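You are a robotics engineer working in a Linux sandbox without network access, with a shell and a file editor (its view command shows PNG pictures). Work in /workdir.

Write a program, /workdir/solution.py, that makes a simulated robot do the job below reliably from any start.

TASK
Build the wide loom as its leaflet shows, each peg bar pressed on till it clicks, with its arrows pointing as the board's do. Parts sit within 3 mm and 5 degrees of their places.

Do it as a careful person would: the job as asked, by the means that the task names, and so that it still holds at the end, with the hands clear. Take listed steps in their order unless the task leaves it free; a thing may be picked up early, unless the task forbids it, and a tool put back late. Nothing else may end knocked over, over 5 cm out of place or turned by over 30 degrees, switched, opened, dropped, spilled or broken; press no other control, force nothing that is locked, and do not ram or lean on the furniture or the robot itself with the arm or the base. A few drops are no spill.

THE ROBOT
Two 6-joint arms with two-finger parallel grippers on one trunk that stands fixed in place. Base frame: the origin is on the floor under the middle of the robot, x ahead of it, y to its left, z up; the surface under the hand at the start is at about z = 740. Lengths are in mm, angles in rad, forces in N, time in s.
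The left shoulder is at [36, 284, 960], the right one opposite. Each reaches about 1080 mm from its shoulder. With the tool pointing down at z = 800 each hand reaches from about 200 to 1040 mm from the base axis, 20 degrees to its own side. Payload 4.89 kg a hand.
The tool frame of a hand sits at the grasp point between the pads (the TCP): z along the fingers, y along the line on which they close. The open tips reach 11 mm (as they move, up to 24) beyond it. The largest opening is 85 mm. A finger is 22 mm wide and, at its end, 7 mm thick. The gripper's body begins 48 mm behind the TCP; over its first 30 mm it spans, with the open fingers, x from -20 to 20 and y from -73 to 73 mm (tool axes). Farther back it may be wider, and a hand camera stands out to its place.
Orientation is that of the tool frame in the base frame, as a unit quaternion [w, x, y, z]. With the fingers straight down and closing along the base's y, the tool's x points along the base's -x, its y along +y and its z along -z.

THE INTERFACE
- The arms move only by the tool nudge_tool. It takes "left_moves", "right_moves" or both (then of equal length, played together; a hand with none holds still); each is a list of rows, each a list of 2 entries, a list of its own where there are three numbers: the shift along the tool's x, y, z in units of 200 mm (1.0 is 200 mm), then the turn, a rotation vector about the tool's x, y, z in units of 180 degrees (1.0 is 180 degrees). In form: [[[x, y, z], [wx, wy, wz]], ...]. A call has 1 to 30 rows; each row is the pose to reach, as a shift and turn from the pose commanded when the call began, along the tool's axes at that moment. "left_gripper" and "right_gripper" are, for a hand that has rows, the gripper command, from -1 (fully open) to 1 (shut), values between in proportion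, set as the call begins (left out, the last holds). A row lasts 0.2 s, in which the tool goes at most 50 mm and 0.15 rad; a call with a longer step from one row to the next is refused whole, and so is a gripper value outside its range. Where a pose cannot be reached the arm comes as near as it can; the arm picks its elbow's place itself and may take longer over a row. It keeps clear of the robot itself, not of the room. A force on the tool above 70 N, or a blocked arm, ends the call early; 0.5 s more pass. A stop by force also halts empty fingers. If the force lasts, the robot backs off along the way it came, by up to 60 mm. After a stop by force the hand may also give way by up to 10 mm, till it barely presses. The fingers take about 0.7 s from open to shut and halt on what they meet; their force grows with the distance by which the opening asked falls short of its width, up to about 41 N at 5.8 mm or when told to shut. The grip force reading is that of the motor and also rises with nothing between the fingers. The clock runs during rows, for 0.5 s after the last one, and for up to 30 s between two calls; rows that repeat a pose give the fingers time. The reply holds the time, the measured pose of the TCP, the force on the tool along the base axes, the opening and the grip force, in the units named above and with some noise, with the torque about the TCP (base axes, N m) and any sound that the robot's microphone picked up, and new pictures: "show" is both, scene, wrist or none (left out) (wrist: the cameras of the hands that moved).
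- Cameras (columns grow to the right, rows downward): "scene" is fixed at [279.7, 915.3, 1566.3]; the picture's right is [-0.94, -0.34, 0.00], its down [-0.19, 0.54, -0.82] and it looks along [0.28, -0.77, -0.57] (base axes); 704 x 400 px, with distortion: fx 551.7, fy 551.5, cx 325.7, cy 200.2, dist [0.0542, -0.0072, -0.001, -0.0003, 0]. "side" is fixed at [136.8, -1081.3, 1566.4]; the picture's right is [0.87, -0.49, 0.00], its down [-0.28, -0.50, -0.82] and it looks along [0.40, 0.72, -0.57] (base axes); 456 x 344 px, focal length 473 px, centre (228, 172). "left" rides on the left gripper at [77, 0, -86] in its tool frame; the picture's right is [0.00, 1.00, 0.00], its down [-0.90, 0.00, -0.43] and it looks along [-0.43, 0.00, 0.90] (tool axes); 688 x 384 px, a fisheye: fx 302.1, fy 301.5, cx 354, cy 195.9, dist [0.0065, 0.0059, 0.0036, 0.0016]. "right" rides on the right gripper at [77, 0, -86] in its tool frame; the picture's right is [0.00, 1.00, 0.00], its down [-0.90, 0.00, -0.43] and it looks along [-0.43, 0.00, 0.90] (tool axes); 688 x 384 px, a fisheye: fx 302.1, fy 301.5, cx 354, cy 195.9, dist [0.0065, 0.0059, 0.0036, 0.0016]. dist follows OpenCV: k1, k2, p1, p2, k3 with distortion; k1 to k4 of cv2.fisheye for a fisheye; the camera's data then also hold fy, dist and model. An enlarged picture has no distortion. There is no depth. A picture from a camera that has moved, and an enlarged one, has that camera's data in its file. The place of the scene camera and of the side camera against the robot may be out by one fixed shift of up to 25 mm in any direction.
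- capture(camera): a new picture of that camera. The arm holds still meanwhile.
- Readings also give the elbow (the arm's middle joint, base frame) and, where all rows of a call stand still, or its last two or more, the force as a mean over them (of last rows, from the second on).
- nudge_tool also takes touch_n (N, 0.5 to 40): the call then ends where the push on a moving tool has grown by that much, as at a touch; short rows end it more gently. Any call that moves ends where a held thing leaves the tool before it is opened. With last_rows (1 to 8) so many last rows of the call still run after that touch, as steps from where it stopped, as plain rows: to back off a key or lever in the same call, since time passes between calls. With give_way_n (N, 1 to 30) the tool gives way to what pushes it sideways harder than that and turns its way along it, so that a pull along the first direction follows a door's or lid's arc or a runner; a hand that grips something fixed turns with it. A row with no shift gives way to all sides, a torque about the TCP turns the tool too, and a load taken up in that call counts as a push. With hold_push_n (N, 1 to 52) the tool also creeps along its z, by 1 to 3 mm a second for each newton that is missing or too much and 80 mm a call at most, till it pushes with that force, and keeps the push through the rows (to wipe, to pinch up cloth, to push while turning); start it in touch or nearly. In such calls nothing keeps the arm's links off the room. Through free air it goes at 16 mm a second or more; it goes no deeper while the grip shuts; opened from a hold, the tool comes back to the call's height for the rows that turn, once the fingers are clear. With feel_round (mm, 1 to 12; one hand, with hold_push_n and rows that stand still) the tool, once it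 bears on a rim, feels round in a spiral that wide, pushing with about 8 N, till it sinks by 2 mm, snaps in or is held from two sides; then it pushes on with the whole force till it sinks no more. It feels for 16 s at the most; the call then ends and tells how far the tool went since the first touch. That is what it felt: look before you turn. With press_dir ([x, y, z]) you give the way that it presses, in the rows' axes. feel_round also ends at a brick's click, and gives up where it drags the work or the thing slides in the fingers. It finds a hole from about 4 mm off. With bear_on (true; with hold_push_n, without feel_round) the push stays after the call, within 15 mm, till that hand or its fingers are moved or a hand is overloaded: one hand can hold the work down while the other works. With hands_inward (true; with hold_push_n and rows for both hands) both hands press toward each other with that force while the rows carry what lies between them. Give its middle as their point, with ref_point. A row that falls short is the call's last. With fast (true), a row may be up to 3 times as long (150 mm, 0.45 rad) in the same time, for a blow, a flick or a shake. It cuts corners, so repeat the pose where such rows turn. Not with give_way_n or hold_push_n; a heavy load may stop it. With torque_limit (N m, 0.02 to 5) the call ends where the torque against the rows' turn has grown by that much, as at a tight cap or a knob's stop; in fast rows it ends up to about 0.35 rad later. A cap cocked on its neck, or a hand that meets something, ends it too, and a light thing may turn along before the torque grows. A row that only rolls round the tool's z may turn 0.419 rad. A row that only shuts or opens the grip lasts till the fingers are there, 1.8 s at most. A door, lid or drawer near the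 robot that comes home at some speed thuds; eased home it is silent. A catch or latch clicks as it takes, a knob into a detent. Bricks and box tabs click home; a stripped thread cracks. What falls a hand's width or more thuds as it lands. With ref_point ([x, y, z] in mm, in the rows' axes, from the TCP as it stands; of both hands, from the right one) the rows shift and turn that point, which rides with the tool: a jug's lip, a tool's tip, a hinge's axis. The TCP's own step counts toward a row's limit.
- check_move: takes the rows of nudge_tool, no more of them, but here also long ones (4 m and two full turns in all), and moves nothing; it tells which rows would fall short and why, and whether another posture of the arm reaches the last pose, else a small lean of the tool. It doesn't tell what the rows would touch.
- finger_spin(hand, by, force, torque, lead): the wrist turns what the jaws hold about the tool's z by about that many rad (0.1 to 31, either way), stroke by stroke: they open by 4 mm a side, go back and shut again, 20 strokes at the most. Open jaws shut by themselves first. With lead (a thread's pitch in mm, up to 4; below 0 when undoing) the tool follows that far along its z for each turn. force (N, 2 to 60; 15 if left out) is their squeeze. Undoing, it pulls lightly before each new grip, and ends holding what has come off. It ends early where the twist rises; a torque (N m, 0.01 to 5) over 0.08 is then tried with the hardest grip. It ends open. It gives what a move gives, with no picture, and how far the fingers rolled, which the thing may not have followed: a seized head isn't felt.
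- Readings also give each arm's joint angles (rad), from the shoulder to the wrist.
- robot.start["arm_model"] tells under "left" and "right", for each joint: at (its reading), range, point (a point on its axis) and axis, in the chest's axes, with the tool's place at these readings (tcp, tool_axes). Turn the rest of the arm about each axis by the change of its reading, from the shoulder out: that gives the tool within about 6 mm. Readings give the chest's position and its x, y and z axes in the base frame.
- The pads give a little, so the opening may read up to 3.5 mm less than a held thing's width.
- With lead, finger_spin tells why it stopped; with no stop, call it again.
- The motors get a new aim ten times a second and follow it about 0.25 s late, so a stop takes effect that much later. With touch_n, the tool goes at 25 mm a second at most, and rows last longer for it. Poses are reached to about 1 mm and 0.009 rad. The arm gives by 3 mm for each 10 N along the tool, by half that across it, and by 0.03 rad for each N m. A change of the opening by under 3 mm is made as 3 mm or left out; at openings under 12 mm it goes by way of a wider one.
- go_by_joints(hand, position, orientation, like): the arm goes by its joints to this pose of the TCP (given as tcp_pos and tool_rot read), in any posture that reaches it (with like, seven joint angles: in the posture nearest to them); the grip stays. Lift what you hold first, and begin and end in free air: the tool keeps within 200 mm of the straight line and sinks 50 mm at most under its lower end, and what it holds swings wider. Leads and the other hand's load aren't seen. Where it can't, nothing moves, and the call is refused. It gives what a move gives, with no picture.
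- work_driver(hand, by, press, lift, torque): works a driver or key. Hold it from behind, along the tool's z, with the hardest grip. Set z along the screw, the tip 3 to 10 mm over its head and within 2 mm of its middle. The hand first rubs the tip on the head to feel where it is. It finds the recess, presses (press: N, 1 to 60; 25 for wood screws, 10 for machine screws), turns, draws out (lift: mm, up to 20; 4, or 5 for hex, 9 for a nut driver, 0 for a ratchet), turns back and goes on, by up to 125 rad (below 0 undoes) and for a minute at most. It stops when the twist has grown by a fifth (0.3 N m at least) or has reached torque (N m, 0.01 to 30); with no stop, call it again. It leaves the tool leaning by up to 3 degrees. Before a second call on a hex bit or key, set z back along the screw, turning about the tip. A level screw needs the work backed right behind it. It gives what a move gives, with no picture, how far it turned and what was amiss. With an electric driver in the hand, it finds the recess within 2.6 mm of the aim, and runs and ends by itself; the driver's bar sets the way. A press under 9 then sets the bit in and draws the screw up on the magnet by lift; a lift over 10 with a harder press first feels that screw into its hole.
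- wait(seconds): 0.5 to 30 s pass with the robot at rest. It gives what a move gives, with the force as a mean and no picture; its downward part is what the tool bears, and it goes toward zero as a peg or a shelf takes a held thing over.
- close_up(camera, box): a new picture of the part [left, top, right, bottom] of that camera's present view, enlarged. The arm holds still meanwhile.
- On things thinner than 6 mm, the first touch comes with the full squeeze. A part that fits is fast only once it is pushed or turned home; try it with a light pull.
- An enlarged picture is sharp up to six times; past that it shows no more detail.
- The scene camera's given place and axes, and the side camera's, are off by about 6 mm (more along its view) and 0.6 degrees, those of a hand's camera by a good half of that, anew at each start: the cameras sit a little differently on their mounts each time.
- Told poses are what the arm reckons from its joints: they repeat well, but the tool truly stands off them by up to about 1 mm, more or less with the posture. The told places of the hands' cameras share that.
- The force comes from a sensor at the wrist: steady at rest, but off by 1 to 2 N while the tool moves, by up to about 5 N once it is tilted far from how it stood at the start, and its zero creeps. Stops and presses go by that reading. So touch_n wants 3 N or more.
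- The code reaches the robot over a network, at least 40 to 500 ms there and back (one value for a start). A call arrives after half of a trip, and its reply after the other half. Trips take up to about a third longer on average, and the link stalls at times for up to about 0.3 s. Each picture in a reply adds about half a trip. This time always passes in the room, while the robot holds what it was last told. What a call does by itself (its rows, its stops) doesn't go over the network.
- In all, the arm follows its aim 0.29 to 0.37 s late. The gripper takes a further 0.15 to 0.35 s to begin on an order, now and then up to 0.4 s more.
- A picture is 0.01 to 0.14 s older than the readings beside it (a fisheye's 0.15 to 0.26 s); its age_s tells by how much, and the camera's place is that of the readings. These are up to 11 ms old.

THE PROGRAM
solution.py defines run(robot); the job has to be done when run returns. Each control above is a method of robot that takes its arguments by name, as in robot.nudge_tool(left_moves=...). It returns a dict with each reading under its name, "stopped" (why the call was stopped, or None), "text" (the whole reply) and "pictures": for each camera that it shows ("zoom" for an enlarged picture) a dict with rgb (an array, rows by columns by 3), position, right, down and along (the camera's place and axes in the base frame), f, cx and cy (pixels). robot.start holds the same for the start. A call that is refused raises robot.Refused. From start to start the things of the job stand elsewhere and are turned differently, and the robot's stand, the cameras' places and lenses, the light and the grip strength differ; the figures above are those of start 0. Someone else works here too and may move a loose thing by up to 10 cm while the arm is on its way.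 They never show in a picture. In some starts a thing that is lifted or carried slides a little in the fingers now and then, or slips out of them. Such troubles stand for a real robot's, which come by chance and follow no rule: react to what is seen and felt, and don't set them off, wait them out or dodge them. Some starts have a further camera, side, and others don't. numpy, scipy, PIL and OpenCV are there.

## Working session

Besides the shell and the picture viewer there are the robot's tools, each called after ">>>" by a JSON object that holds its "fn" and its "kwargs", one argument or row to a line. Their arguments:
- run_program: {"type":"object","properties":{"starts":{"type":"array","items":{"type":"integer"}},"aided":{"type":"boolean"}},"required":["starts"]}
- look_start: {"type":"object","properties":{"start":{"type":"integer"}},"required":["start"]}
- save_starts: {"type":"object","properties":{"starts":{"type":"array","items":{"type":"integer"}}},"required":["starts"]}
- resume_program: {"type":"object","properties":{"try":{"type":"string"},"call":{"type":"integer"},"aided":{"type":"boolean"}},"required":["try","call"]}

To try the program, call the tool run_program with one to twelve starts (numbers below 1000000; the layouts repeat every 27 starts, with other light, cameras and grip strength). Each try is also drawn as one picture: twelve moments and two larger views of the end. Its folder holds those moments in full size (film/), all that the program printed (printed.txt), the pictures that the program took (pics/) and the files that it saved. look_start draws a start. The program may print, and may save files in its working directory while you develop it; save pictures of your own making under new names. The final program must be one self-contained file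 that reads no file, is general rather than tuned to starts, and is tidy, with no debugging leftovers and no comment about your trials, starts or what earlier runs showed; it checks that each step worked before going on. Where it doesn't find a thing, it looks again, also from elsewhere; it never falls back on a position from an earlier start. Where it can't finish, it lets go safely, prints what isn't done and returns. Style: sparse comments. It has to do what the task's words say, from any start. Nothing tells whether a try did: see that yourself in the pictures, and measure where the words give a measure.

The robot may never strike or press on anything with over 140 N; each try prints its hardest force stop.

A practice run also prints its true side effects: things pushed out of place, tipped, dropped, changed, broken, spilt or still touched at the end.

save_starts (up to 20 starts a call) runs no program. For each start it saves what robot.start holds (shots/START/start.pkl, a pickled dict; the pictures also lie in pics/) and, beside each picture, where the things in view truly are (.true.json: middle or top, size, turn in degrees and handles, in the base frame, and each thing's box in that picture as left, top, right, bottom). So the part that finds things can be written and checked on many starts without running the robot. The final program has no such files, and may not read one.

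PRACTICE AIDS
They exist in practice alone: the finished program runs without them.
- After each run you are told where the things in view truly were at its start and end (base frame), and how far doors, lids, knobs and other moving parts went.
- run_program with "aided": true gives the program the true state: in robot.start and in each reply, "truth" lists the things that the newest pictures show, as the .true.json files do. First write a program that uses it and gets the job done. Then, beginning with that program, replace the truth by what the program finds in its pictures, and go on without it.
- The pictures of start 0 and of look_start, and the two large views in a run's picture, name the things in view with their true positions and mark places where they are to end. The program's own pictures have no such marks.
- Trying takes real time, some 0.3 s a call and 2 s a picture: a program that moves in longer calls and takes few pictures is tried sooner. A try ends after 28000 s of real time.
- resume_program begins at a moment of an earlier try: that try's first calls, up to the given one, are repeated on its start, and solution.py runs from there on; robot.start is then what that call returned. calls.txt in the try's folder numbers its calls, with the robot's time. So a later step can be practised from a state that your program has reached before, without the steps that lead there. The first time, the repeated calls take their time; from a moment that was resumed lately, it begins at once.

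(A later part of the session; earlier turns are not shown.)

```bash
cd /workdir; ls -la . dev; cat mk.sh; wc -l dev/p*.py dev/dbg.py; cat dev/p1_geom.py dev/p2_fit.py
```

```text
.:
total 80
drwxr-xr-x  8 agent agent  4096 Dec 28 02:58 .
drwxr-xr-x 22 root  root   4096 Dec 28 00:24 ..
drwxr-xr-x  2 agent agent  4096 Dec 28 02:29 __pycache__
drwxr-xr-x  2 agent agent  4096 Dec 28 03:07 dev
-rwxr-xr-x  1 agent agent   211 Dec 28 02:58 ev.sh
-rwxr-xr-x  1 agent agent   129 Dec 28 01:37 mk.sh
-rw-r--r--  1 agent agent   657 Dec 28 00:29 mont.py
drwxr-xr-x  2 agent agent  4096 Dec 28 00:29 pics
drwxr-xr-x 40 agent agent  4096 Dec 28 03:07 runs
drwxr-xr-x 29 agent agent  4096 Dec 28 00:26 shots
-rw-r--r--  1 agent agent 26659 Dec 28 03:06 solution.py
drwxr-xr-x  3 agent agent  4096 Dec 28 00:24 start0
-rw-r--r--  1 agent agent   417 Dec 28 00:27 tr.py

dev:
total 220
drwxr-xr-x 2 agent agent  4096 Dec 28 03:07 .
drwxr-xr-x 8 agent agent  4096 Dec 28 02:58 ..
-rw-r--r-- 1 agent agent   781 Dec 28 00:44 cal2.pkl
-rw-r--r-- 1 agent agent  5501 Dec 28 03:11 dbg.py
-rw-r--r-- 1 agent agent  1491 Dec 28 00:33 e1.py
-rw-r--r-- 1 agent agent  1397 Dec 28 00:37 e2.py
-rw-r--r-- 1 agent agent  1206 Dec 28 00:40 e3.py
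-rw-r--r-- 1 agent agent  1177 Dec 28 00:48 e4.py
-rw-r--r-- 1 agent agent  1257 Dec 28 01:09 e5.py
-rw-r--r-- 1 agent agent  3753 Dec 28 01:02 e6.py
-rw-r--r-- 1 agent agent   628 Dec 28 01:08 e7.py
-rw-r--r-- 1 agent agent   597 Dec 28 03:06 e8.py
-rw-r--r-- 1 agent agent   304 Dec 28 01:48 ed.py
-rw-r--r-- 1 agent agent  2219 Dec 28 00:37 ex0.py
-rw-r--r-- 1 agent agent  6960 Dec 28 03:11 p1_geom.py
-rw-r--r-- 1 agent agent 10599 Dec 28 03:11 p2_fit.py
-rw-r--r-- 1 agent agent 10022 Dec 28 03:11 p3_arm.py
-rw-r--r-- 1 agent agent 13881 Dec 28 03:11 p4_see.py
-rw-r--r-- 1 agent agent  8031 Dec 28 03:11 p5_plan.py
-rw-r--r-- 1 agent agent  6783 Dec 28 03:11 p6_plan.py
-rw-r--r-- 1 agent agent 16456 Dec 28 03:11 p7_do.py
-rw-r--r-- 1 agent agent   541 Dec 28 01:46 show.py
-rw-r--r-- 1 agent agent  1289 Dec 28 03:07 st.py
-rw-r--r-- 1 agent agent  1233 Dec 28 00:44 t_cal.py
-rw-r--r-- 1 agent agent  1688 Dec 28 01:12 t_col.py
-rw-r--r-- 1 agent agent  1686 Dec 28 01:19 t_data.py
-rw-r--r-- 1 agent agent   554 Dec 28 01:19 t_dbg.py
-rw-r--r-- 1 agent agent   887 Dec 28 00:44 t_geo.py
-rw-r--r-- 1 agent agent  1330 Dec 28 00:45 t_geo2.py
-rw-r--r-- 1 agent agent  1617 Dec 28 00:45 t_geo3.py
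-rw-r--r-- 1 agent agent   793 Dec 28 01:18 t_mask.py
-rw-r--r-- 1 agent agent  1667 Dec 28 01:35 t_plan.py
-rw-r--r-- 1 agent agent  1651 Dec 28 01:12 t_rail.py
-rw-r--r-- 1 agent agent  1373 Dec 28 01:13 t_rail2.py
-rw-r--r-- 1 agent agent  3430 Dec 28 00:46 t_reg.py
-rw-r--r-- 1 agent agent  2100 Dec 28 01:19 t_see.py
-rw-r--r-- 1 agent agent   586 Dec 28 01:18 t_see2.py
-rw-r--r-- 1 agent agent  1595 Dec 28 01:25 t_sur.py
-rw-r--r-- 1 agent agent  1064 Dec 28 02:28 t_v.py
-rw-r--r-- 1 agent agent   689 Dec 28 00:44 util.py
#!/bin/bash
cd /workdir; cat dev/p[1-9]_*.py "${@/#/dev/}" > solution.py; python3 -m py_compile solution.py && wc -l solution.py
  197 dev/p1_geom.py
  205 dev/p2_fit.py
  195 dev/p3_arm.py
  246 dev/p4_see.py
  139 dev/p5_plan.py
  121 dev/p6_plan.py
  380 dev/p7_do.py
  104 dev/dbg.py
 1587 total
"""Builds the wide loom: four stud rails on the board, then the yellow, teal and pink peg bars.

Lengths are in mm. A pose is a 4 x 4 matrix in the base frame. A part's x axis runs along it
(for the board and the bars: the way the arrows point) and its origin is the middle of its underside.
"""
import collections
import functools
import itertools

import cv2
import numpy as np
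from scipy import ndimage
from scipy.spatial.transform import Rotation

TABLE_Z = 740.0
SAFE_Z = TABLE_Z + 72  # nothing that lies on the table, the finished loom included, stands this high
BOARD_THICK, RAIL_THICK, BAR_THICK, BAR_HEIGHT = 20.0, 11.5, 9.0, 26.0
RAIL_PLACES = (-75.0, -25.0, 25.0, 75.0)
BAR_PLACES = {
    'yellow': [(x, 0.0) for x in (-55.0, 45.0)],
    'teal': [(x, y) for y in (-24.0, 24.0) for x in (-45.0, 55.0)],
    'pink': [(x, y) for y in (-48.0, 48.0) for x in (-55.0, 45.0)],
}
KINDS = ('rail', *BAR_PLACES)
TIPPED = 103.0  # the roll of a bar that lies on its edge and its pegs' caps
PEGS = (-40.0, -20.0, 0.0, 20.0, 40.0)
UP = np.array([0.0, 0.0, 1.0])


# ---------------------------------------------------------------- poses

def frame(rotation=None, origin=(0, 0, 0)):
    pose = np.eye(4)
    if rotation is not None:
        pose[:3, :3] = rotation
    pose[:3, 3] = origin
    return pose


def shift(x=0.0, y=0.0, z=0.0):
    return frame(None, (x, y, z))


def turn(vector):
    return frame(cv2.Rodrigues(np.asarray(vector, float))[0])


def turn_x(degrees):
    return turn((np.radians(degrees), 0, 0))


def turn_y(degrees):
    return turn((0, np.radians(degrees), 0))


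def turn_z(degrees):
    return turn((0, 0, np.radians(degrees)))


def rotvec(pose):
    return Rotation.from_matrix(pose[:3, :3]).as_rotvec()


def inverse(pose):
    return frame(pose[:3, :3].T, -pose[:3, :3].T @ pose[:3, 3])


def apply(pose, points):
    return np.asarray(points, float) @ pose[:3, :3].T + pose[:3, 3]


def heading(pose):
    return np.degrees(np.arctan2(pose[1, 0], pose[0, 0]))


def apart(a, b):
    """Distance (mm) and angle (degrees) between two poses."""
    return np.linalg.norm(a[:3, 3] - b[:3, 3]), np.degrees(np.linalg.norm(rotvec(inverse(a) @ b)))


def close(a, b, distance, angle):
    return bool(np.linalg.norm(a[:3, 3] - b[:3, 3]) < distance and apart(a, b)[1] < angle)


def unit(vectors):
    return vectors / np.maximum(np.linalg.norm(vectors, axis=-1, keepdims=True), 1e-9)


DOWN = turn_y(180)


# ---------------------------------------------------------------- shapes

def block(low, high):
    return np.array(list(itertools.product(*zip(low, high))), float)


def ring(x, z, radius, count=14, front=np.inf):
    angles = np.arange(count) * 2 * np.pi / count
    return np.column_stack([x + np.minimum(radius * np.cos(angles), front), radius * np.sin(angles), np.full(count, z)])


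def arrow(x, y, z, length, width):
    return np.array([[x, y - width / 2, z], [x + length, y, z], [x, y + width / 2, z]])


class Shape:
    """A block with rounded edges, convex knobs and flat marks on its top, and the colour contrasts that show them.

    Blur is how many pixels too far out the block's outline appears; crisp is the weight of any sharp step in brightness."""

    def __init__(self, low, high, rounding, knobs, marks, contrast, mark_contrast, blur=0.0, crisp=0.0):
        self.body = block(low, high)
        self.core = block(np.add(low, rounding), np.subtract(high, rounding))
        self.rounding, self.knobs, self.marks, self.blur, self.crisp = rounding, knobs, marks, blur, crisp
        self.contrast, self.mark_contrast = np.array(contrast, float), np.array(mark_contrast, float)
        self.solids = [self.body] + knobs
        self.low, self.high = np.vstack(self.solids).min(0), np.vstack(self.solids).max(0)
        self.corners = block(self.low, self.high)
        self.middle = (self.low + self.high) / 2
        groups = [self.body] + ([np.vstack(knobs)] if high[1] < 10 else knobs)
        self.boxes = np.array([[(group.max(0) + group.min(0)) / 2, np.ptp(group, axis=0) / 2] for group in groups])


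def bar_shape(contrast):
    pegs = []
    for x in PEGS:
        pegs.append(np.vstack([ring(x, 9, 5.4, front=4.4), ring(x, 11.5, 4.9, front=4.0), ring(x, 14.5, 3.1, front=2.0)]))
        pegs.append(np.vstack([ring(x, z, 3.0, front=1.9) for z in (14, 24.5)]))
        pegs.append(np.vstack([ring(x, z, 4.2, front=3.3) for z in (24.7, 25.8)]))
    marks = [arrow(x + 6.75, 0, BAR_THICK, 7.0, 12.2) for x in PEGS[:-1]]
    return Shape((-49.45, -7.9, 0), (49.45, 7.9, BAR_THICK - 0.1), 0.15, pegs, marks, contrast, np.negative(contrast))


def rail_shape():
    studs = [np.vstack([ring(x, RAIL_THICK, 3), ring(x, RAIL_THICK + 5, 2.5)]) for x in (-48, -24, 0, 24, 48)]
    holes = [ring(x, RAIL_THICK, 3.55, 20) for x in (-63, 63)]
    return Shape((-72, -8.1, 0), (72, 8.1, RAIL_THICK), 0.4, studs, holes, (-1.1, -0.1, 0.9), DARK, 0.15, 3.0)


def board_shape():
    pins = [np.vstack([ring(x, 20, 3, 8), ring(x, 30, 3, 8)]) + (0, y, 0) for x in RAIL_PLACES for y in (-63, 63)]
    marks = [arrow(108.5, y, BOARD_THICK, 12, 20.4) for y in (-40, 0, 40)]
    return Shape((-125, -85, 0), (125, 80, BOARD_THICK), 2.6, pins, marks, (1, 0, -1), DARK, -0.4)


DARK = (-1 / 3, -1 / 3, -1 / 3)
SHAPES = {'board': board_shape(), 'rail': rail_shape(), 'yellow': bar_shape((0, 1, -1)),
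          'teal': bar_shape((-1, 0.5, 0.5)), 'pink': bar_shape((0.5, -1, 0.5))}


class Part:
    def __init__(self, kind, pose, mark=0.0):
        self.kind, self.pose, self.shape = kind, pose, SHAPES[kind]
        self.mark = mark  # how well it was seen

    def moved(self, by):
        return Part(self.kind, by @ self.pose)

    @property
    def middle(self):
        return apply(self.pose, self.shape.middle)

    @property
    def corners(self):
        return apply(self.pose, self.shape.corners)

    @property
    def spine(self):
        return apply(self.pose, self.shape.middle + np.outer(np.linspace(-0.9, 0.9, 13), (self.shape.high[0], 0, 0)))

    @property
    def solids(self):
        return [apply(self.pose, solid) for solid in self.shape.solids]

    @property
    def roll(self):
        """Its turn about its own length in degrees: 0 when it stands upright."""
        return np.degrees(np.arctan2(self.pose[2, 1], self.pose[2, 2]))

    @property
    def upright(self):
        return self.pose[2, 2] > 0.95

    @property
    def on_side(self):
        return abs(self.pose[2, 1]) > 0.994


def resting(kind, position, yaw, roll, height=TABLE_Z):
    """A part that lies level at this height, its middle over the position."""
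    part = Part(kind, turn_z(yaw) @ turn_x(roll))
    return part.moved(shift(*(position[:2] - part.middle[:2]), height - np.vstack(part.solids)[:, 2].min()))


LEAFLET = [Part('rail', shift(x, 0, BOARD_THICK) @ turn_z(90)) for x in RAIL_PLACES]
LEAFLET += [Part(kind, shift(x, y, BOARD_THICK + RAIL_THICK)) for kind, places in BAR_PLACES.items() for x, y in places]


# ---------------------------------------------------------------- fitting shapes to pictures

def camera_pose(picture):
    axes = np.column_stack([picture['right'], picture['down'], picture['along']])
    left, _, right = np.linalg.svd(axes)
    return frame(left @ right, picture['position'])


class View:
    """An enlarged picture, the corrected pose of its camera and the pixels that the hand hides."""

    def __init__(self, picture, mount, hand_solids=()):
        self.rgb = np.asarray(picture['rgb'], np.float32)
        self.told = camera_pose(picture)
        self.f, self.centre = picture['f'], np.array([picture['cx'], picture['cy']])
        self.hand_solids = hand_solids
        self.set_mount(mount)

    def set_mount(self, mount):
        self.pose = self.told @ mount
        self.eye = self.pose[:3, 3]
        self.hidden = self.mask(self.hand_solids)

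    def project(self, points):
        local = (points - self.eye) @ self.pose[:3, :3]
        return local[..., :2] / np.maximum(local[..., 2:], 1.0) * self.f + self.centre

    def mask(self, solids):
        mask = np.zeros(self.rgb.shape[:2], np.uint8)
        for solid in solids:
            if ((solid - self.eye) @ self.pose[:3, 2]).min() > 1.0:
                cv2.fillConvexPoly(mask, cv2.convexHull(np.clip(self.project(solid), -2e4, 2e4).astype(np.int32)), 1)
        return mask

    def sample(self, pixels, image=None, outside=0):
        pixels = np.atleast_3d(pixels[None] if pixels.ndim == 2 else pixels).astype(np.float32)
        if image is None:
            return cv2.remap(self.rgb, pixels, None, cv2.INTER_LINEAR, borderMode=cv2.BORDER_REPLICATE)
        return cv2.remap(image, pixels, None, cv2.INTER_NEAREST, borderValue=outside)

    def sees(self, points):
        return self.sample(self.project(points), self.hidden, 1).reshape(points.shape[:-1]) == 0


def flatten(points, eye):
    """Where the lines of sight to the points cross a level plane 100 mm under the eye."""
    return (points[:, :2] - eye[:2]) * (100 / np.maximum(eye[2] - points[:, 2:], 1.0))


def contour(solid, eye):
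    return solid[cv2.convexHull(flatten(solid, eye).astype(np.float32), returnPoints=False)[:, 0]]


def covered(points, loop, eye, margin):
    corners = flatten(loop, eye)
    sides = unit(np.roll(corners, -1, 0) - corners)
    normals = np.column_stack([sides[:, 1], -sides[:, 0]])
    return (flatten(points, eye) @ normals.T - (corners * normals).sum(1)).max(1) < margin


def walk(loop, spacing):
    """Evenly spaced points round a loop, with their directions."""
    sides = np.roll(loop, -1, 0) - loop
    lengths = np.linalg.norm(sides, axis=1)
    ends = np.cumsum(lengths)
    at = np.arange(spacing / 2, ends[-1], spacing)
    index = np.searchsorted(ends, at)
    directions = unit(sides[index])
    return loop[index] + directions * (at - ends[index] + lengths[index])[:, None], directions


def outline(shape, pose, eye, screens=(), spacing=1.5, whole=False):
    """The edge points of a shape that the eye sees: place, direction and whether they belong to a mark.

    Pegs, studs and pins only hide edges, unless whole is set."""
    loops = [contour(apply(pose, solid), eye) for solid in [shape.core] + shape.knobs]
    others = [contour(solid, eye) for solid in screens]
    edges = [(loop, loops[:i] + loops[i + 1:], False) for i, loop in enumerate(loops if whole else loops[:1])]
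    if unit(eye - apply(pose, (0, 0, shape.marks[0][0, 2]))) @ pose[:3, 2] > 0.4:
        edges += [(contour(apply(pose, mark), eye), loops[1:], True) for mark in shape.marks]
    found = []
    for loop, hiding, is_mark in edges:
        points, directions = walk(loop, spacing * (0.6 if is_mark else 1.0))
        keep = np.ones(len(points), bool)
        for other in hiding + others:
            keep &= ~covered(points, other, eye, 0.6 * 100 / (eye[2] - loop[0, 2]))
        found.append(np.column_stack([points, directions, np.full(len(points), is_mark)])[keep])
    found = np.vstack(found)
    return found[:, :3], found[:, 3:6], found[:, 6] > 0


def find_edges(view, shape, pose, reach, screens=(), whole=False):
    """For each visible edge point: its place, the direction in which moving it moves its image outward, and how
    far out (mm) the edge in the picture lies, NaN where there is none."""
    distance = np.linalg.norm(pose[:3, 3] - view.eye)
    spacing = max(1.2, 3 * distance / view.f, (shape.high[0] - shape.low[0]) / 110)
    points, directions, is_mark = outline(shape, pose, view.eye, screens, spacing, whole)
    outward = unit(np.cross(points - view.eye, directions))
    points = points + outward * ~is_mark[:, None] * (shape.rounding + shape.blur * distance / view.f)
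    if len(points):
        keep = view.sees(points + outward * (reach + 0.5)) & view.sees(points - outward * (reach + 0.5))
        points, directions, is_mark, outward = points[keep], directions[keep], is_mark[keep], outward[keep]
    if not len(points):
        return points, outward, np.zeros(0)
    pixels = view.project(points)
    along = unit(view.project(points + 0.1 * directions) - pixels)
    normals = np.column_stack([along[:, 1], -along[:, 0]])
    scale = ((view.project(points + 0.1 * outward) - pixels) * normals).sum(1) / 0.1
    normals, scale = normals * np.sign(scale)[:, None], np.abs(scale)
    span = int(np.ceil(reach * np.median(scale))) + 1
    steps = np.arange(-span - 4, span + 5)
    grid = pixels[:, None] + steps[:, None] * normals[:, None]
    profile = sum(view.sample(grid + k * along[:, None]) for k in (-1, 0, 1)) / 3
    contrast = np.where(is_mark[:, None], shape.mark_contrast, shape.contrast)
    level = (np.log(profile + 12) * contrast[:, None]).sum(2)
    drop = (level[:, 2:-6] + level[:, 3:-5] - level[:, 5:-3] - level[:, 6:-2]) / 2
    light = np.log(profile.mean(2) + 12)
    drop += shape.crisp * np.abs(light[:, 3:-5] - light[:, 5:-3] - (light[:, 1:-7] - light[:, 7:-1]) / 3)
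    best = np.argmax(np.minimum(drop, 0.6 + 0.2 * drop) * (1 - 0.4 * (steps[4:-4] / span) ** 2), 1)
    rows = np.arange(len(points))
    window = profile[rows[:, None], best[:, None] + np.arange(1, 8)]
    change = np.diff((window * (window[:, -2] - window[:, 1])[:, None]).sum(2), axis=1)
    change = np.maximum(change - 0.3 * change.max(1, keepdims=True), 0) + 1e-9
    offset = (best - span + change @ np.arange(-2.5, 3) / change.sum(1)) / scale
    offset[(drop[rows, best] < 0.07) | (best == 0) | (best == 2 * span)] = np.nan
    return points, outward, offset


def weights(misfit, scale):
    return np.nan_to_num(1 / (1 + (misfit / scale) ** 2) ** 2)


def nudged(pose, step, pivot):
    return frame(None, pivot + step[:3]) @ turn(step[3:]) @ frame(None, -pivot) @ pose


ON_TABLE = (50, 50, 0.05, 0.0002, 0.0002, 1.0)
ANYHOW = (20, 20, 20, 0.5, 0.5, 0.5)

# A part that is expected in a view; screens are other solids in the way.
Sighting = collections.namedtuple('Sighting', 'view part screens whole', defaults=((), False))


def fit_together(sightings, reaches, freedom=ON_TABLE, axes=np.eye(3)):
    """Moves parts as one till their edges meet the pictures'. Freedom is how far (mm, rad, along the axes) they may be off.

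    Returns the first part's pose, the share of the visible edge points that agree with it, and their number."""
    first = sightings[0].part
    motion, moved = np.eye(4), np.zeros(6)
    slack = np.kron(np.eye(2), axes) / freedom
    stiffness = 0.5 * slack @ slack.T
    pixel = np.mean([np.linalg.norm(first.middle - sighting.view.eye) / sighting.view.f for sighting in sightings])
    for reach in reaches:
        edges = [find_edges(view, part.shape, motion @ part.pose, reach, screens, whole) for view, part, screens, whole in sightings]
        points, outward, offset = map(np.concatenate, zip(*edges))
        if np.isfinite(offset).sum() < 12:
            return motion @ first.pose, 0.0, len(points)
        pivot = apply(motion, first.middle)
        slopes = np.hstack([outward, np.cross(points - pivot, outward)])
        step = np.zeros(6)
        for scale in np.maximum(reach * np.array([1.5, 0.8, 0.5, 0.35]), 1.2 * pixel):
            weighted = slopes.T * weights(offset - slopes @ step, scale)
            step = np.linalg.solve(weighted @ slopes + stiffness, weighted @ np.nan_to_num(offset) - stiffness @ moved)
        motion, moved = nudged(motion, step, pivot), moved + step
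    return motion @ first.pose, np.mean(np.abs(offset - slopes @ step) < 0.25 + 0.9 * pixel), len(points)


def fit(view, part, reaches, freedom=ON_TABLE, axes=np.eye(3), screens=(), whole=False):
    return fit_together([Sighting(view, part, screens, whole)], reaches, freedom, axes)


def fit_loom(view, board, fitted, reaches, screens=()):
    """Fits the board together with the parts on it, whose poses are given in its frame."""
    parts = [slot.moved(board) for slot in fitted]
    sightings = [Sighting(view, Part('board', board), [*screens] + [part.corners for part in parts])]
    for part in parts:
        if view.sees(part.spine).any():
            bars = [bar.corners for bar in parts if bar.kind != 'rail' and bar is not part]
            sightings.append(Sighting(view, part, [*screens] + bars))
    return fit_together(sightings, reaches)


def calibrate(views, board):
    """The camera's true pose in its told frame, from views of the board that the hand took at several turns."""
    mount = np.eye(4)
    moved = np.zeros(9)
    stiffness = np.diag(1 / np.array([5, 5, 12, 0.01, 0.01, 0.01, 50, 50, 1.0]) ** 2)
    for reach in (6, 4, 2.5, 1.5, 1.0, 1.0):
        slopes, offsets = [], []
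        for view in views:
            view.set_mount(mount)
            points, outward, offset = find_edges(view, SHAPES['board'], board, reach)
            by_camera = np.hstack([outward @ view.pose[:3, :3], np.cross(points - view.eye, outward) @ view.pose[:3, :3]])
            slopes.append(np.hstack([-by_camera, outward[:, :2], np.cross(points - board[:3, 3], outward)[:, 2:]]))
            offsets.append(offset)
        slopes, offset, step = np.vstack(slopes), np.concatenate(offsets), np.zeros(9)
        for scale in np.maximum(reach * np.array([1.5, 0.8, 0.5]), 0.8):
            weighted = slopes.T * weights(offset - slopes @ step, scale)
            step = np.linalg.solve(weighted @ slopes + stiffness, weighted @ np.nan_to_num(offset) - stiffness @ moved)
        moved += step
        mount = mount @ shift(*step[:3]) @ turn(step[3:6])
        board = nudged(board, np.array([step[6], step[7], 0, 0, 0, step[8]]), board[:3, 3])
    return mount, board, np.mean(np.abs(offset - slopes @ step) < 0.8)
```

```bash
cd /workdir; cat dev/p3_arm.py dev/p4_see.py
```

```text
# ---------------------------------------------------------------- the arms

class Trouble(Exception):
    """A step went wrong; the job lets go, looks again and carries on."""


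class Stuck(Exception):
    """The job can't be finished."""


def tip_reach(gap):
    """How far the fingertips stand beyond the TCP."""
    return np.sqrt(57.15 ** 2 - (gap / 2 - 5.5) ** 2) - 32.7


def hand_solids(gap):
    """The hand as its own camera sees it, in the tool frame."""
    tip, half = tip_reach(gap), gap / 2
    knuckle = block((-19, half + 2, tip - 50), (19, half + 16, tip - 38))
    finger = [block((-12, half - 1, tip - 40), (12, half + 8.5, tip + 1)),
              block((-9, half, tip - 45), (9, half + 15, tip - 4)),
              np.vstack([knuckle, block((-20, 7, -78), (20, 22, -74))]),
              np.vstack([block((-15, half + 6, tip - 62), (15, half + 24, tip - 42)), block((-15, 35 + gap / 5, -88), (15, 72, -70))])]
    palm = np.vstack([block((-14, -24, -60), (17, 24, -50)), block((-30, -40, -80), (30, 40, -70))])
    return finger + [solid * (1, -1, 1) for solid in finger] + [palm]


@functools.lru_cache
def hand_balls(gap):
    """Balls (x, y, z, radius) that enclose the hand; those of the finger pads have no radius."""
    tip, half = tip_reach(gap), gap / 2
    side = [(x, half + y, tip - z, 0) for x in (-11, -4, 4, 11) for y in (0, 7) for z in (0, 6, 13, 21, 29, 37)]
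    side += [(x, half + 13, tip - z, 0) for x in (-8, 0, 8) for z in (6, 13, 21, 29)]
    side += [(0, y, z, 15) for y, z in np.linspace((half + 12, tip - 46), (50 + gap / 10, -70), 4)] + [(0, 20, -72, 26)]
    middle = [(0, 0, -z, 42) for z in (108, 135, 165, 195)] + [(0, 0, -242, 56), (0, 0, -270, 50)]
    middle += [(-41, 0, -82, 22), (-41, 0, -104, 22), (82, 0, -87, 26), (55, 0, -104, 10)]
    return np.vstack([side, np.array(side) * (1, -1, 1, 1), middle])


def fisheye_pixels(camera, local):
    radius = np.maximum(np.hypot(local[:, 0], local[:, 1]), 1e-6)
    angle = np.arctan2(radius, local[:, 2])
    angle = angle * (1 + sum(k * angle ** (2 * i + 2) for i, k in enumerate(camera['dist'][:4])))
    return local[:, :2] * (angle / radius)[:, None] * (camera['f'], camera['fy']) + (camera['cx'], camera['cy'])


class Arm:
    WIDE = (-195, -196, 195, 188)

    def __init__(self, robot, name, readings):
        self.robot, self.name, self.readings = robot, name, readings
        model = robot.start['arm_model'][name]
        joints = np.array(model['point']) + robot.start['chest position']
        axis = np.array(model['axis'][1])
        planar = joints - np.outer((joints - joints[0]) @ axis, axis)
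        self.base = joints[0]
        self.upper, self.fore = np.linalg.norm(planar[3] - planar[1]), np.linalg.norm(planar[4] - planar[3])
        self.wrist = abs((joints[6] - joints[5]) @ model['axis'][5])
        self.sideways = (joints[5] - joints[0]) @ axis
        self.length = (model['tcp'] + np.array(robot.start['chest position']) - joints[5]) @ model['tool_axes'][2]
        self.side = np.sign(self.base[1])
        self.camera = robot.start['pictures'][name]
        self.told_camera = inverse(self.pose) @ camera_pose(self.camera)
        self.mount = np.eye(4)
        self.white = np.ones(3)
        self.load = None  # the part in the fingers, in the tool frame
        self.load_gap = 0.0
        self.heard = ''

    @property
    def pose(self):
        w, x, y, z = self.readings[self.name + '_tool_rot']
        return frame(Rotation.from_quat([x, y, z, w]).as_matrix(), self.readings[self.name + '_tcp_pos'])

    @property
    def gap(self):
        return self.readings[self.name + '_finger_gap']

    @property
    def held(self):
        return self.load.moved(self.pose)

    def posture(self, pose):
        """The spare reach (mm), the last joint's angle, the bearing of the arm and balls round its wrist."""
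        along = pose[:3, 2]
        centre = pose[:3, 3] - self.length * along
        offset = centre - self.base
        bearing = np.arctan2(offset[1], offset[0]) - np.arcsin(self.sideways / max(np.hypot(*offset[:2]), 150))
        axis = np.array([-np.sin(bearing), np.cos(bearing), 0])
        link = unit(np.array([-along[2] * axis[1], along[2] * axis[0], along[0] * axis[1] - along[1] * axis[0]]))
        joint = centre - self.wrist * link
        fore_end = joint - self.sideways * axis
        stretch = np.linalg.norm(fore_end - self.base)
        spare = min(self.upper + self.fore - 5 - stretch, stretch - 230)
        roll = np.arctan2(-link @ pose[:3, 1], -link @ pose[:3, 0])
        return spare, roll, bearing, np.array([[*joint, 56], [*fore_end, 60]])

    def strain(self, pose):
        """How awkward it is to work at a pose; infinite where the arm can't get there and lift off again."""
        spare, roll, bearing, _ = self.posture(pose)
        spare = min(spare, self.posture(shift(z=75) @ pose)[0])
        across = max(-self.side * apply(pose, [(0, 0, 0), (0, 0, -self.length)])[:, 1])
        folded = abs(np.cos(bearing) * pose[1, 2] - np.sin(bearing) * pose[0, 2])
        if spare < 0 or abs(roll) > 2.9 or across > 280 or folded > 0.78:
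            return np.inf
        inward = unit(self.base[:2] - pose[:2, 3]) @ pose[:2, 2]
        return 150 / (spare + 6) + 25 * max(abs(roll) - 2.3, 0) + 0.04 * max(across, 0) + 20 * max(inward, 0)

    def balls(self, pose, opening, load=None):
        """Balls round the hand, the wrist and the load."""
        hand = hand_balls(round(opening))
        balls = [np.column_stack([apply(pose, hand[:, :3]), hand[:, 3]]), self.posture(pose)[3]]
        if load:
            balls.append(np.pad(apply(pose, load.corners), ((0, 0), (0, 1))))
        return np.vstack(balls)

    def raised(self, pose):
        """The pose, lifted as far as needed for the hand and its load to pass over everything on the table."""
        balls = self.balls(pose, self.gap, self.load)
        return shift(z=max(SAFE_Z - (balls[:, 2] - balls[:, 3]).min(), 0)) @ pose

    def unwound(self, pose):
        """Position, lean and twist of a pose; the twist keeps count of the last joint's turn."""
        axis = np.cross(-UP, pose[:3, 2])
        lean = unit(axis) * np.arccos(np.clip(-pose[2, 2], -1, 1))
        twist = np.radians(heading(turn(-lean) @ pose @ DOWN))
        _, roll, bearing, _ = self.posture(pose)
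        return np.array([*pose[:3, 3], *lean[:2], twist + 2 * np.pi * np.round((bearing + roll - twist) / (2 * np.pi))])

    def between(self, start, end, step=35.0):
        a, b = self.unwound(start), self.unwound(end)
        turning = np.linalg.norm(b[3:5] - a[3:5]) + abs(b[5] - a[5])
        count = int(max(1, np.ceil(np.linalg.norm(b[:3] - a[:3]) / step), np.ceil(turning / 0.13)))
        return [shift(*v[:3]) @ turn((v[3], v[4], 0)) @ turn((0, 0, v[5])) @ DOWN for v in np.linspace(a, b, count + 1)[1:]]

    def send(self, poses, **options):
        """One call that goes through the poses. Returns why it was stopped, if it was."""
        steps = [inverse(self.pose) @ pose for pose in poses]
        rows = [[(step[:3, 3] / 200).tolist(), (rotvec(step) / np.pi).tolist()] for step in steps]
        reply = self.robot.nudge_tool(**{self.name + '_moves': rows}, **options)
        self.readings.update(reply)
        self.heard += str(reply.get('heard', ''))
        if self.load and self.gap < self.load_gap - 5:
            raise Trouble('the part left the fingers')
        return reply['stopped']

    def move(self, *goals, step=40.0):
        for route in (goals, goals[-1:]):
            poses = [pose for a, b in zip((self.pose, *route), route) for pose in self.between(a, b, step)]
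            poses += poses[-1:] * 2
            for rows in np.array_split(poses, np.ceil(len(poses) / 22)):
                stopped = self.send(rows)
                if stopped:
                    raise Trouble('a move was stopped: ' + stopped)
            if close(self.pose, goals[-1], 4, 2):
                return
        raise Trouble('a pose was not reached')

    def feel(self, goal, force, step=1.5):
        """Goes straight to the goal or till the hand meets this force. Tells whether it did."""
        poses = self.between(self.pose, goal, max(step, apart(self.pose, goal)[0] / 27))
        stopped = self.send(poses + poses[-1:] * 2, touch_n=force)
        if stopped and 'force' not in stopped:
            raise Trouble('a move was stopped: ' + stopped)
        return bool(stopped)

    def settle(self, goal, points, within):
        """Repeats a move till the given points (tool frame) stand over their places; the arm skips tiny steps."""
        for attempt in range(4):
            error = np.linalg.norm((apply(self.pose, points) - apply(goal, points))[:, :2], axis=1).max()
            if error < within and apart(self.pose, goal)[0] < 1.5:
                return
            self.move(*[shift(z=2) @ goal] * (attempt > 0), goal, step=10)

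    def grip(self, opening):
        self.load = None
        if abs(self.gap - opening) > 1:
            self.send([self.pose], **{self.name + '_gripper': float(np.clip(1 - 2 * opening / 85, -1, 1))})

    def view(self, points=None, border=15):
        """An enlarged picture of these points, or a wide one."""
        height, width = self.camera['rgb'].shape[:2]
        box = np.add(self.WIDE, (self.camera['cx'], self.camera['cy']) * 2)
        if points is not None:
            pixels = fisheye_pixels(self.camera, apply(inverse(self.pose @ self.told_camera @ self.mount), points))
            box = np.concatenate([pixels.min(0) - border, pixels.max(0) + border])
        low = np.clip(box[:2], (60, 0), (width - 140, height - 80))
        high = np.clip(box[2:], low + 60, (width - 60, height))
        reply = self.robot.close_up(camera=self.name, box=[int(v) for v in (*low, *high)])
        self.heard += str(reply.get('heard', ''))
        view = View(reply['pictures']['zoom'], self.mount, [apply(self.pose, solid) for solid in hand_solids(self.gap)])
        view.rgb /= self.white
        return view


# ---------------------------------------------------------------- finding things

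COLOURS = {'board': (29, 7, 0.25, 0.62), 'yellow': (44, 8, 0.45, 1), 'teal': (180, 22, 0.22, 1), 'pink': (-25, 16, 0.2, 1)}


class Overhead(View):
    """A view redrawn as if its camera looked straight down, so that a pixel spans STEP mm of the table."""
    STEP = 1.5

    def __init__(self, view):
        self.view, self.eye = view, view.eye
        self.pose = frame(np.diag([1, -1, -1]), view.eye)
        self.f = (view.eye[2] - TABLE_Z) / self.STEP
        half = int(1.5 * self.f)
        self.centre = np.array([half, half])
        pixels = np.dstack(np.meshgrid(np.arange(2 * half), np.arange(2 * half)))
        points = self.unproject(pixels, TABLE_Z)
        seen = view.sees(points) & (np.linalg.norm(pixels - half, axis=2) < half)
        left, top, width, height = cv2.boundingRect(seen.astype(np.uint8))
        crop = np.s_[top:top + height, left:left + width]
        self.centre, self.seen = self.centre - (left, top), seen[crop]
        self.hidden = (~self.seen).astype(np.uint8)
        self.rgb = view.sample(view.project(points[crop]))
        self.hue, self.saturation, self.light = cv2.split(cv2.cvtColor(cv2.GaussianBlur(self.rgb, (0, 0), 0.6), cv2.COLOR_RGB2HSV))
        grey = cv2.resize(self.light * (self.seen & (self.saturation < 0.08)), None, fx=0.25, fy=0.25, interpolation=cv2.INTER_AREA)
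        table = cv2.blur(cv2.morphologyEx(grey, cv2.MORPH_CLOSE, disc(21)), (5, 5))
        self.darkness = 1 - self.light / np.maximum(cv2.resize(table, (width, height)), 1)
        self.colours = {kind: self._coloured(kind) for kind in SHAPES}

    def unproject(self, pixels, z):
        flat = self.eye[:2] + (pixels - self.centre) * (1, -1) * (self.eye[2] - z) / self.f
        return np.concatenate([flat, np.full(flat.shape[:-1] + (1,), z)], -1)

    def _coloured(self, kind):
        """How much each pixel looks like that kind of part, from 0 to 1."""
        if kind == 'rail':
            return np.clip((self.darkness - 0.08) / 0.12, 0, 1) * (self.saturation < 0.2)
        hue, spread, low, high = COLOURS[kind]
        alike = (np.abs((self.hue - hue + 180) % 360 - 180) < spread) & (self.saturation > low) & (self.saturation <= high)
        return alike.astype(np.float32)

    def strips(self, kind, length, width, rim, shrink, least):
        """The middles (pixels) and headings of patches of this colour and size (mm), the best first."""
        image = np.where(self.seen, self.colours[kind], np.float32(0.35))
        image = cv2.resize(image, None, fx=1 / shrink, fy=1 / shrink, interpolation=cv2.INTER_AREA)
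        step = self.STEP * shrink
        half = int(np.hypot(length / 2 + rim[0], width / 2 + rim[1]) / step) + 1
        x, y = np.meshgrid(np.arange(-half, half + 1) * step, np.arange(half, -half - 1, -1) * step)
        angles = np.arange(0, np.pi, 12 / length)
        scores = []
        for angle in angles:
            u, v = np.abs(x * np.cos(angle) + y * np.sin(angle)), np.abs(y * np.cos(angle) - x * np.sin(angle))
            inner, outer = [np.clip((length / 2 + a - u) / step + 0.5, 0, 1) * np.clip((width / 2 + b - v) / step + 0.5, 0, 1)
                            for a, b in ((0, 0), rim)]
            kernel = inner / inner.sum() - 0.5 * (outer - inner) / (outer - inner).sum()
            scores.append(cv2.filter2D(image, -1, kernel.astype(np.float32), borderType=cv2.BORDER_CONSTANT))
        best, index = np.max(scores, 0), np.argmax(scores, 0)
        rows, columns = np.nonzero((best == cv2.dilate(best, disc(30 / step))) & (best > least))
        order = np.argsort(-best[rows, columns])
        return [((np.array([c, r]) + 0.5) * shrink - 0.5, np.degrees(angles[index[r, c]])) for r, c in zip(rows[order], columns[order])]

    def hole_pairs(self, span):
        """The middles (pixels) and headings of grey strips between two dark dots that lie this far apart."""
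        rim = disc(9) - np.pad(disc(7), 1) * disc(9)
        depth = (1 - self.light / np.maximum(cv2.erode(self.light, rim), 1)) * self.seen
        dots = np.argwhere((depth > 0.15) & (depth == cv2.dilate(depth, disc(7))))[:, ::-1]
        lengths = np.linalg.norm(dots[:, None] - dots, axis=2) * self.STEP
        grey = self.colours['rail']
        pairs = [(dots[i], dots[j]) for i, j in np.argwhere(np.triu(np.abs(lengths - span) < 4.5))]
        return [((a + b) / 2, np.degrees(np.arctan2(a[1] - b[1], b[0] - a[0]))) for a, b in pairs
                if self.sample(np.linspace(a, b, 16), np.where(self.seen, grey, np.float32(0.6))).mean() > 0.55]

    def match(self, part, reach):
        """Slides a part's silhouette over the picture. Returns it at the best place, the pixels gained and their share."""
        silhouette = self.mask(part.solids).astype(np.float32)
        if part.upright and part.kind != 'rail':
            silhouette -= self.mask([apply(part.pose, mark) for mark in part.shape.marks])
        left, top, width, height = cv2.boundingRect((silhouette > 0).astype(np.uint8))
        if not width:
            return part, 0.0, 0.0
        silhouette = silhouette[top:top + height, left:left + width]
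        likeness = (2 * self.colours[part.kind] - 1) * self.seen
        window = np.pad(likeness, reach)[top:top + height + 2 * reach, left:left + width + 2 * reach]
        _, gain, _, (x, y) = cv2.minMaxLoc(cv2.matchTemplate(window, silhouette, cv2.TM_CCORR))
        scale = (self.eye[2] - part.middle[2]) / self.f
        return part.moved(shift((x - reach) * scale, (reach - y) * scale)), gain, gain / silhouette.sum()


def disc(diameter):
    size = int(diameter) | 1
    return cv2.getStructuringElement(cv2.MORPH_ELLIPSE, (size, size))


def table_white(view):
    """The colour cast of a view that shows mostly the grey table."""
    points = np.array([(x, y, TABLE_Z) for x in range(420, 860, 8) for y in range(-300, 300, 8)])
    colours = view.sample(view.project(points))[0][view.sees(points)] + 1
    colours /= colours.mean(1, keepdims=True)
    white = np.median(colours, 0)
    return np.median(colours[np.linalg.norm(colours - white, axis=1) < 0.1], 0)


def arrows_agree(view, part):
    """Above zero if the part's arrows are seen to point along its x axis, below zero if against it."""
    marks = np.array(part.shape.marks)
    wide = (0.6 * marks[:, (0, 2)] + 0.4 * marks.mean(1, keepdims=True)).reshape(-1, 3)
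    points = apply(part.pose, np.array([wide, wide + (0.65 * np.ptp(marks[0, :, 0]), 0, 0)]))
    level = np.log(view.sample(view.project(points)) + 12) @ part.shape.mark_contrast
    visible = view.sees(points).all(0)
    return (level[0] - level[1])[visible].mean() if visible.any() else 0.0


def reversed_bar(view, part):
    return part.kind != 'rail' and part.upright and arrows_agree(view, part) < 0


def find_board(overheads, fitted=()):
    """The board's pose, or None. Fitted are the parts on it, with their poses in its frame."""
    found = []
    for overhead in overheads:
        view = overhead.view
        scale = (view.eye[2] - TABLE_Z) / (view.eye[2] - TABLE_Z - BOARD_THICK)
        for pixel, yaw in overhead.strips('board', 250 * scale, 165 * scale, (20, 20), 3, 0.25)[:2]:
            for flip in (0, 180):
                pose = shift(*overhead.unproject(pixel, TABLE_Z + BOARD_THICK)[:2], TABLE_Z) @ turn_z(yaw + flip) @ shift(y=2.5)
                pose = fit(view, Part('board', pose), (20, 10, 5))[0]
                pose, agreement, count = fit_loom(view, pose, fitted, (4, 2))
                if agreement > 0.65 and count > 110 and arrows_agree(view, Part('board', pose)) > 0.15:
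                    found.append((agreement ** 2 * count, len(found), pose))
    return max(found)[2] if found else None


def refit(view, guess, reaches, screens=()):
    """A part fitted to a view, and how well it agrees. A lying bar may lie flat or tipped."""
    guesses = [guess]
    if guess.kind != 'rail' and abs(abs(guess.roll) - 96) < 8:
        guesses.append(resting(guess.kind, guess.middle, heading(guess.pose), np.sign(guess.roll) * (90 + TIPPED) - guess.roll))
    best = guess, 0.0
    for part in guesses:
        if best[1] < 0.9:
            pose, agreement, _ = fit(view, part, reaches, screens=screens, whole=part.kind != 'rail')
            best = max(best, (Part(part.kind, pose), agreement), key=lambda result: result[1])
    return best


def examine(overhead, guess):
    """The part that is truly seen near a guess, or None."""
    view, rail = overhead.view, guess.kind == 'rail'
    part, agreement = refit(view, guess, (4, 2.5, 1.5))
    visible, share = view.sees(part.spine).mean(), overhead.match(part, 0)[2]
    if agreement < 0.73 or visible < 0.65 or share < (0.0 if rail and agreement > 0.8 else 0.45):
        return None
    part.mark = (agreement + 0.5 * share) * visible * 300 / np.linalg.norm(part.middle - view.eye)
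    if reversed_bar(view, part):
        part.mark /= 2
    return part


def find_parts(overhead, kinds=KINDS):
    """The parts that lie on the table in a view."""
    found = []
    scale = (overhead.eye[2] - TABLE_Z) / (overhead.eye[2] - TABLE_Z - 11)
    for kind in kinds:
        if kind == 'rail':
            for pixel, yaw in overhead.hole_pairs(126 * scale):
                found.append(examine(overhead, resting(kind, overhead.unproject(pixel, TABLE_Z + RAIL_THICK), yaw, 0)))
            continue
        for pixel, yaw in overhead.strips(kind, 99 * scale, 11, (10, 0), 2, 0.5)[:8]:
            position = overhead.unproject(pixel, TABLE_Z + 9)
            guesses = [overhead.match(resting(kind, position, yaw + flip, roll), 12) for roll in (0, 90) for flip in (0, 180)]
            best = max(gain for _, gain, _ in guesses)
            found += [examine(overhead, guess) for guess, gain, share in guesses if share > 0.25 and gain > 0.7 * best]
    kept = []
    for part in sorted(filter(None, found), key=lambda part: -part.mark):
        if not any(overlap(part, other) for other in kept):
            kept.append(part)
    return kept


def likely_axes(overheads, kind, near, known, count=3):
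    """Poses whose x axes run through the streaks of that kind's colour which the known parts don't account for."""
    images = []
    for overhead in overheads:
        explained = cv2.dilate(overhead.mask([solid for part in known if part.kind == kind for solid in part.solids]), disc(3))
        likeness = (2 * overhead.colours[kind] - 1) * (overhead.seen & (explained == 0))
        images.append(cv2.GaussianBlur(likeness, (0, 0), 2.5))
    along = np.array([-1.2, *np.linspace(-0.9, 0.9, 11), 1.2]) * SHAPES[kind].high[0]
    counts = np.array([-1.0] + [1.0] * 11 + [-1.0]) / 11 / len(overheads)

    def scores(lines):
        yaw, pitch = lines[..., 3], lines[..., 4]
        directions = np.stack([np.cos(yaw) * np.cos(pitch), np.sin(yaw) * np.cos(pitch), np.sin(pitch)], -1)
        points = (lines[..., None, :3] + directions[..., None, :] * along[:, None]).reshape(-1, len(along), 3)
        seen = sum(overhead.sample(overhead.project(points), image) for overhead, image in zip(overheads, images)) @ counts
        return (seen - 0.05 * np.maximum(TABLE_Z + 4 - points[:, 1:-1, 2].min(1), 0)).reshape(yaw.shape)

    random = np.random.default_rng(0)
    lines = random.uniform((-140, -140, 5, 0, -0.15), (140, 140, 65, np.pi, 0.15), (32000, 5)) + (*near, TABLE_Z, 0, 0)
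    lines = lines[np.argsort(-scores(lines))[:100]]
    for spread in (1, 0.7, 0.5, 0.35, 0.25, 0.15):
        tries = lines[:, None] + spread * random.normal(size=(100, 300, 5)) * (8, 8, 10, 0.15, 0.15)
        lines = tries[np.arange(100), scores(tries).argmax(1)]
    kept = []
    for line in lines[np.argsort(-scores(lines))]:
        part = Part(kind, shift(*line[:3]) @ turn((0, 0, line[3])) @ turn((0, -line[4], 0)))
        if len(kept) < count and scores(line[None])[0] > 0.1 and not any(overlap(part, other) for other in kept):
            kept.append(part)
    return [part.pose for part in kept]


def fit_anyhow(overheads, part, reaches, freedom=ANYHOW):
    pose, agreement, _ = fit_together([Sighting(overhead.view, part, (), True) for overhead in overheads], reaches, freedom)
    return Part(part.kind, pose, agreement)


def locate(overheads, kind, near, known):
    """A part that has fallen anyhow near a point, from several views of it, or None."""
    found = [fit_anyhow(overheads, Part(kind, axis @ turn_x(roll) @ turn_z(flip) @ shift(z=-6.5)), (7, 4, 2.5))
             for axis in likely_axes(overheads, kind, near, known)
             for roll, flip in [(roll, 0) for roll in range(0, 360, 30)] + [(roll, 180) for roll in (-30, 0, 30)]]
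    found = [fit_anyhow(overheads, part, (4, 2.5, 1.5, 1.2)) for part in sorted(found, key=lambda part: -part.mark)[:6]]
    found = [part for part in found if not any(part.kind == other.kind and np.abs(part.middle - other.middle).max() < 6 for other in known)]
    best = max(found, key=lambda part: part.mark, default=None)
    if not best or best.mark < 0.5:
        return None
    roll = min((0, 90, -90, TIPPED, -TIPPED)[:3 if kind == 'rail' else 5], key=lambda roll: abs(roll - best.roll))
    level = resting(kind, best.middle, heading(best.pose), roll)
    return fit_anyhow(overheads, level, (2, 1.2), ON_TABLE) if close(level.pose, best.pose, 3, 8) else best


def overlap(a, b):
    """Whether two parts take up the same room, so that they are one and the same."""
    return (np.linalg.norm(a.spine[:, None, :2] - b.spine[:, :2], axis=2).min(1) < 12).mean() > 0.3


def is_gone(overhead, part):
    """Whether a view shows the place of a part, and shows it empty."""
    if overhead.sees(part.spine).mean() < 0.7 or overhead.match(part, 5)[2] > 0:
        return False
    return fit(overhead.view, part, (5, 2))[1] < 0.6


def spacing(a, b):
    return np.linalg.norm(a.spine[:, None, :2] - b.spine[:, :2], axis=2).min()
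```

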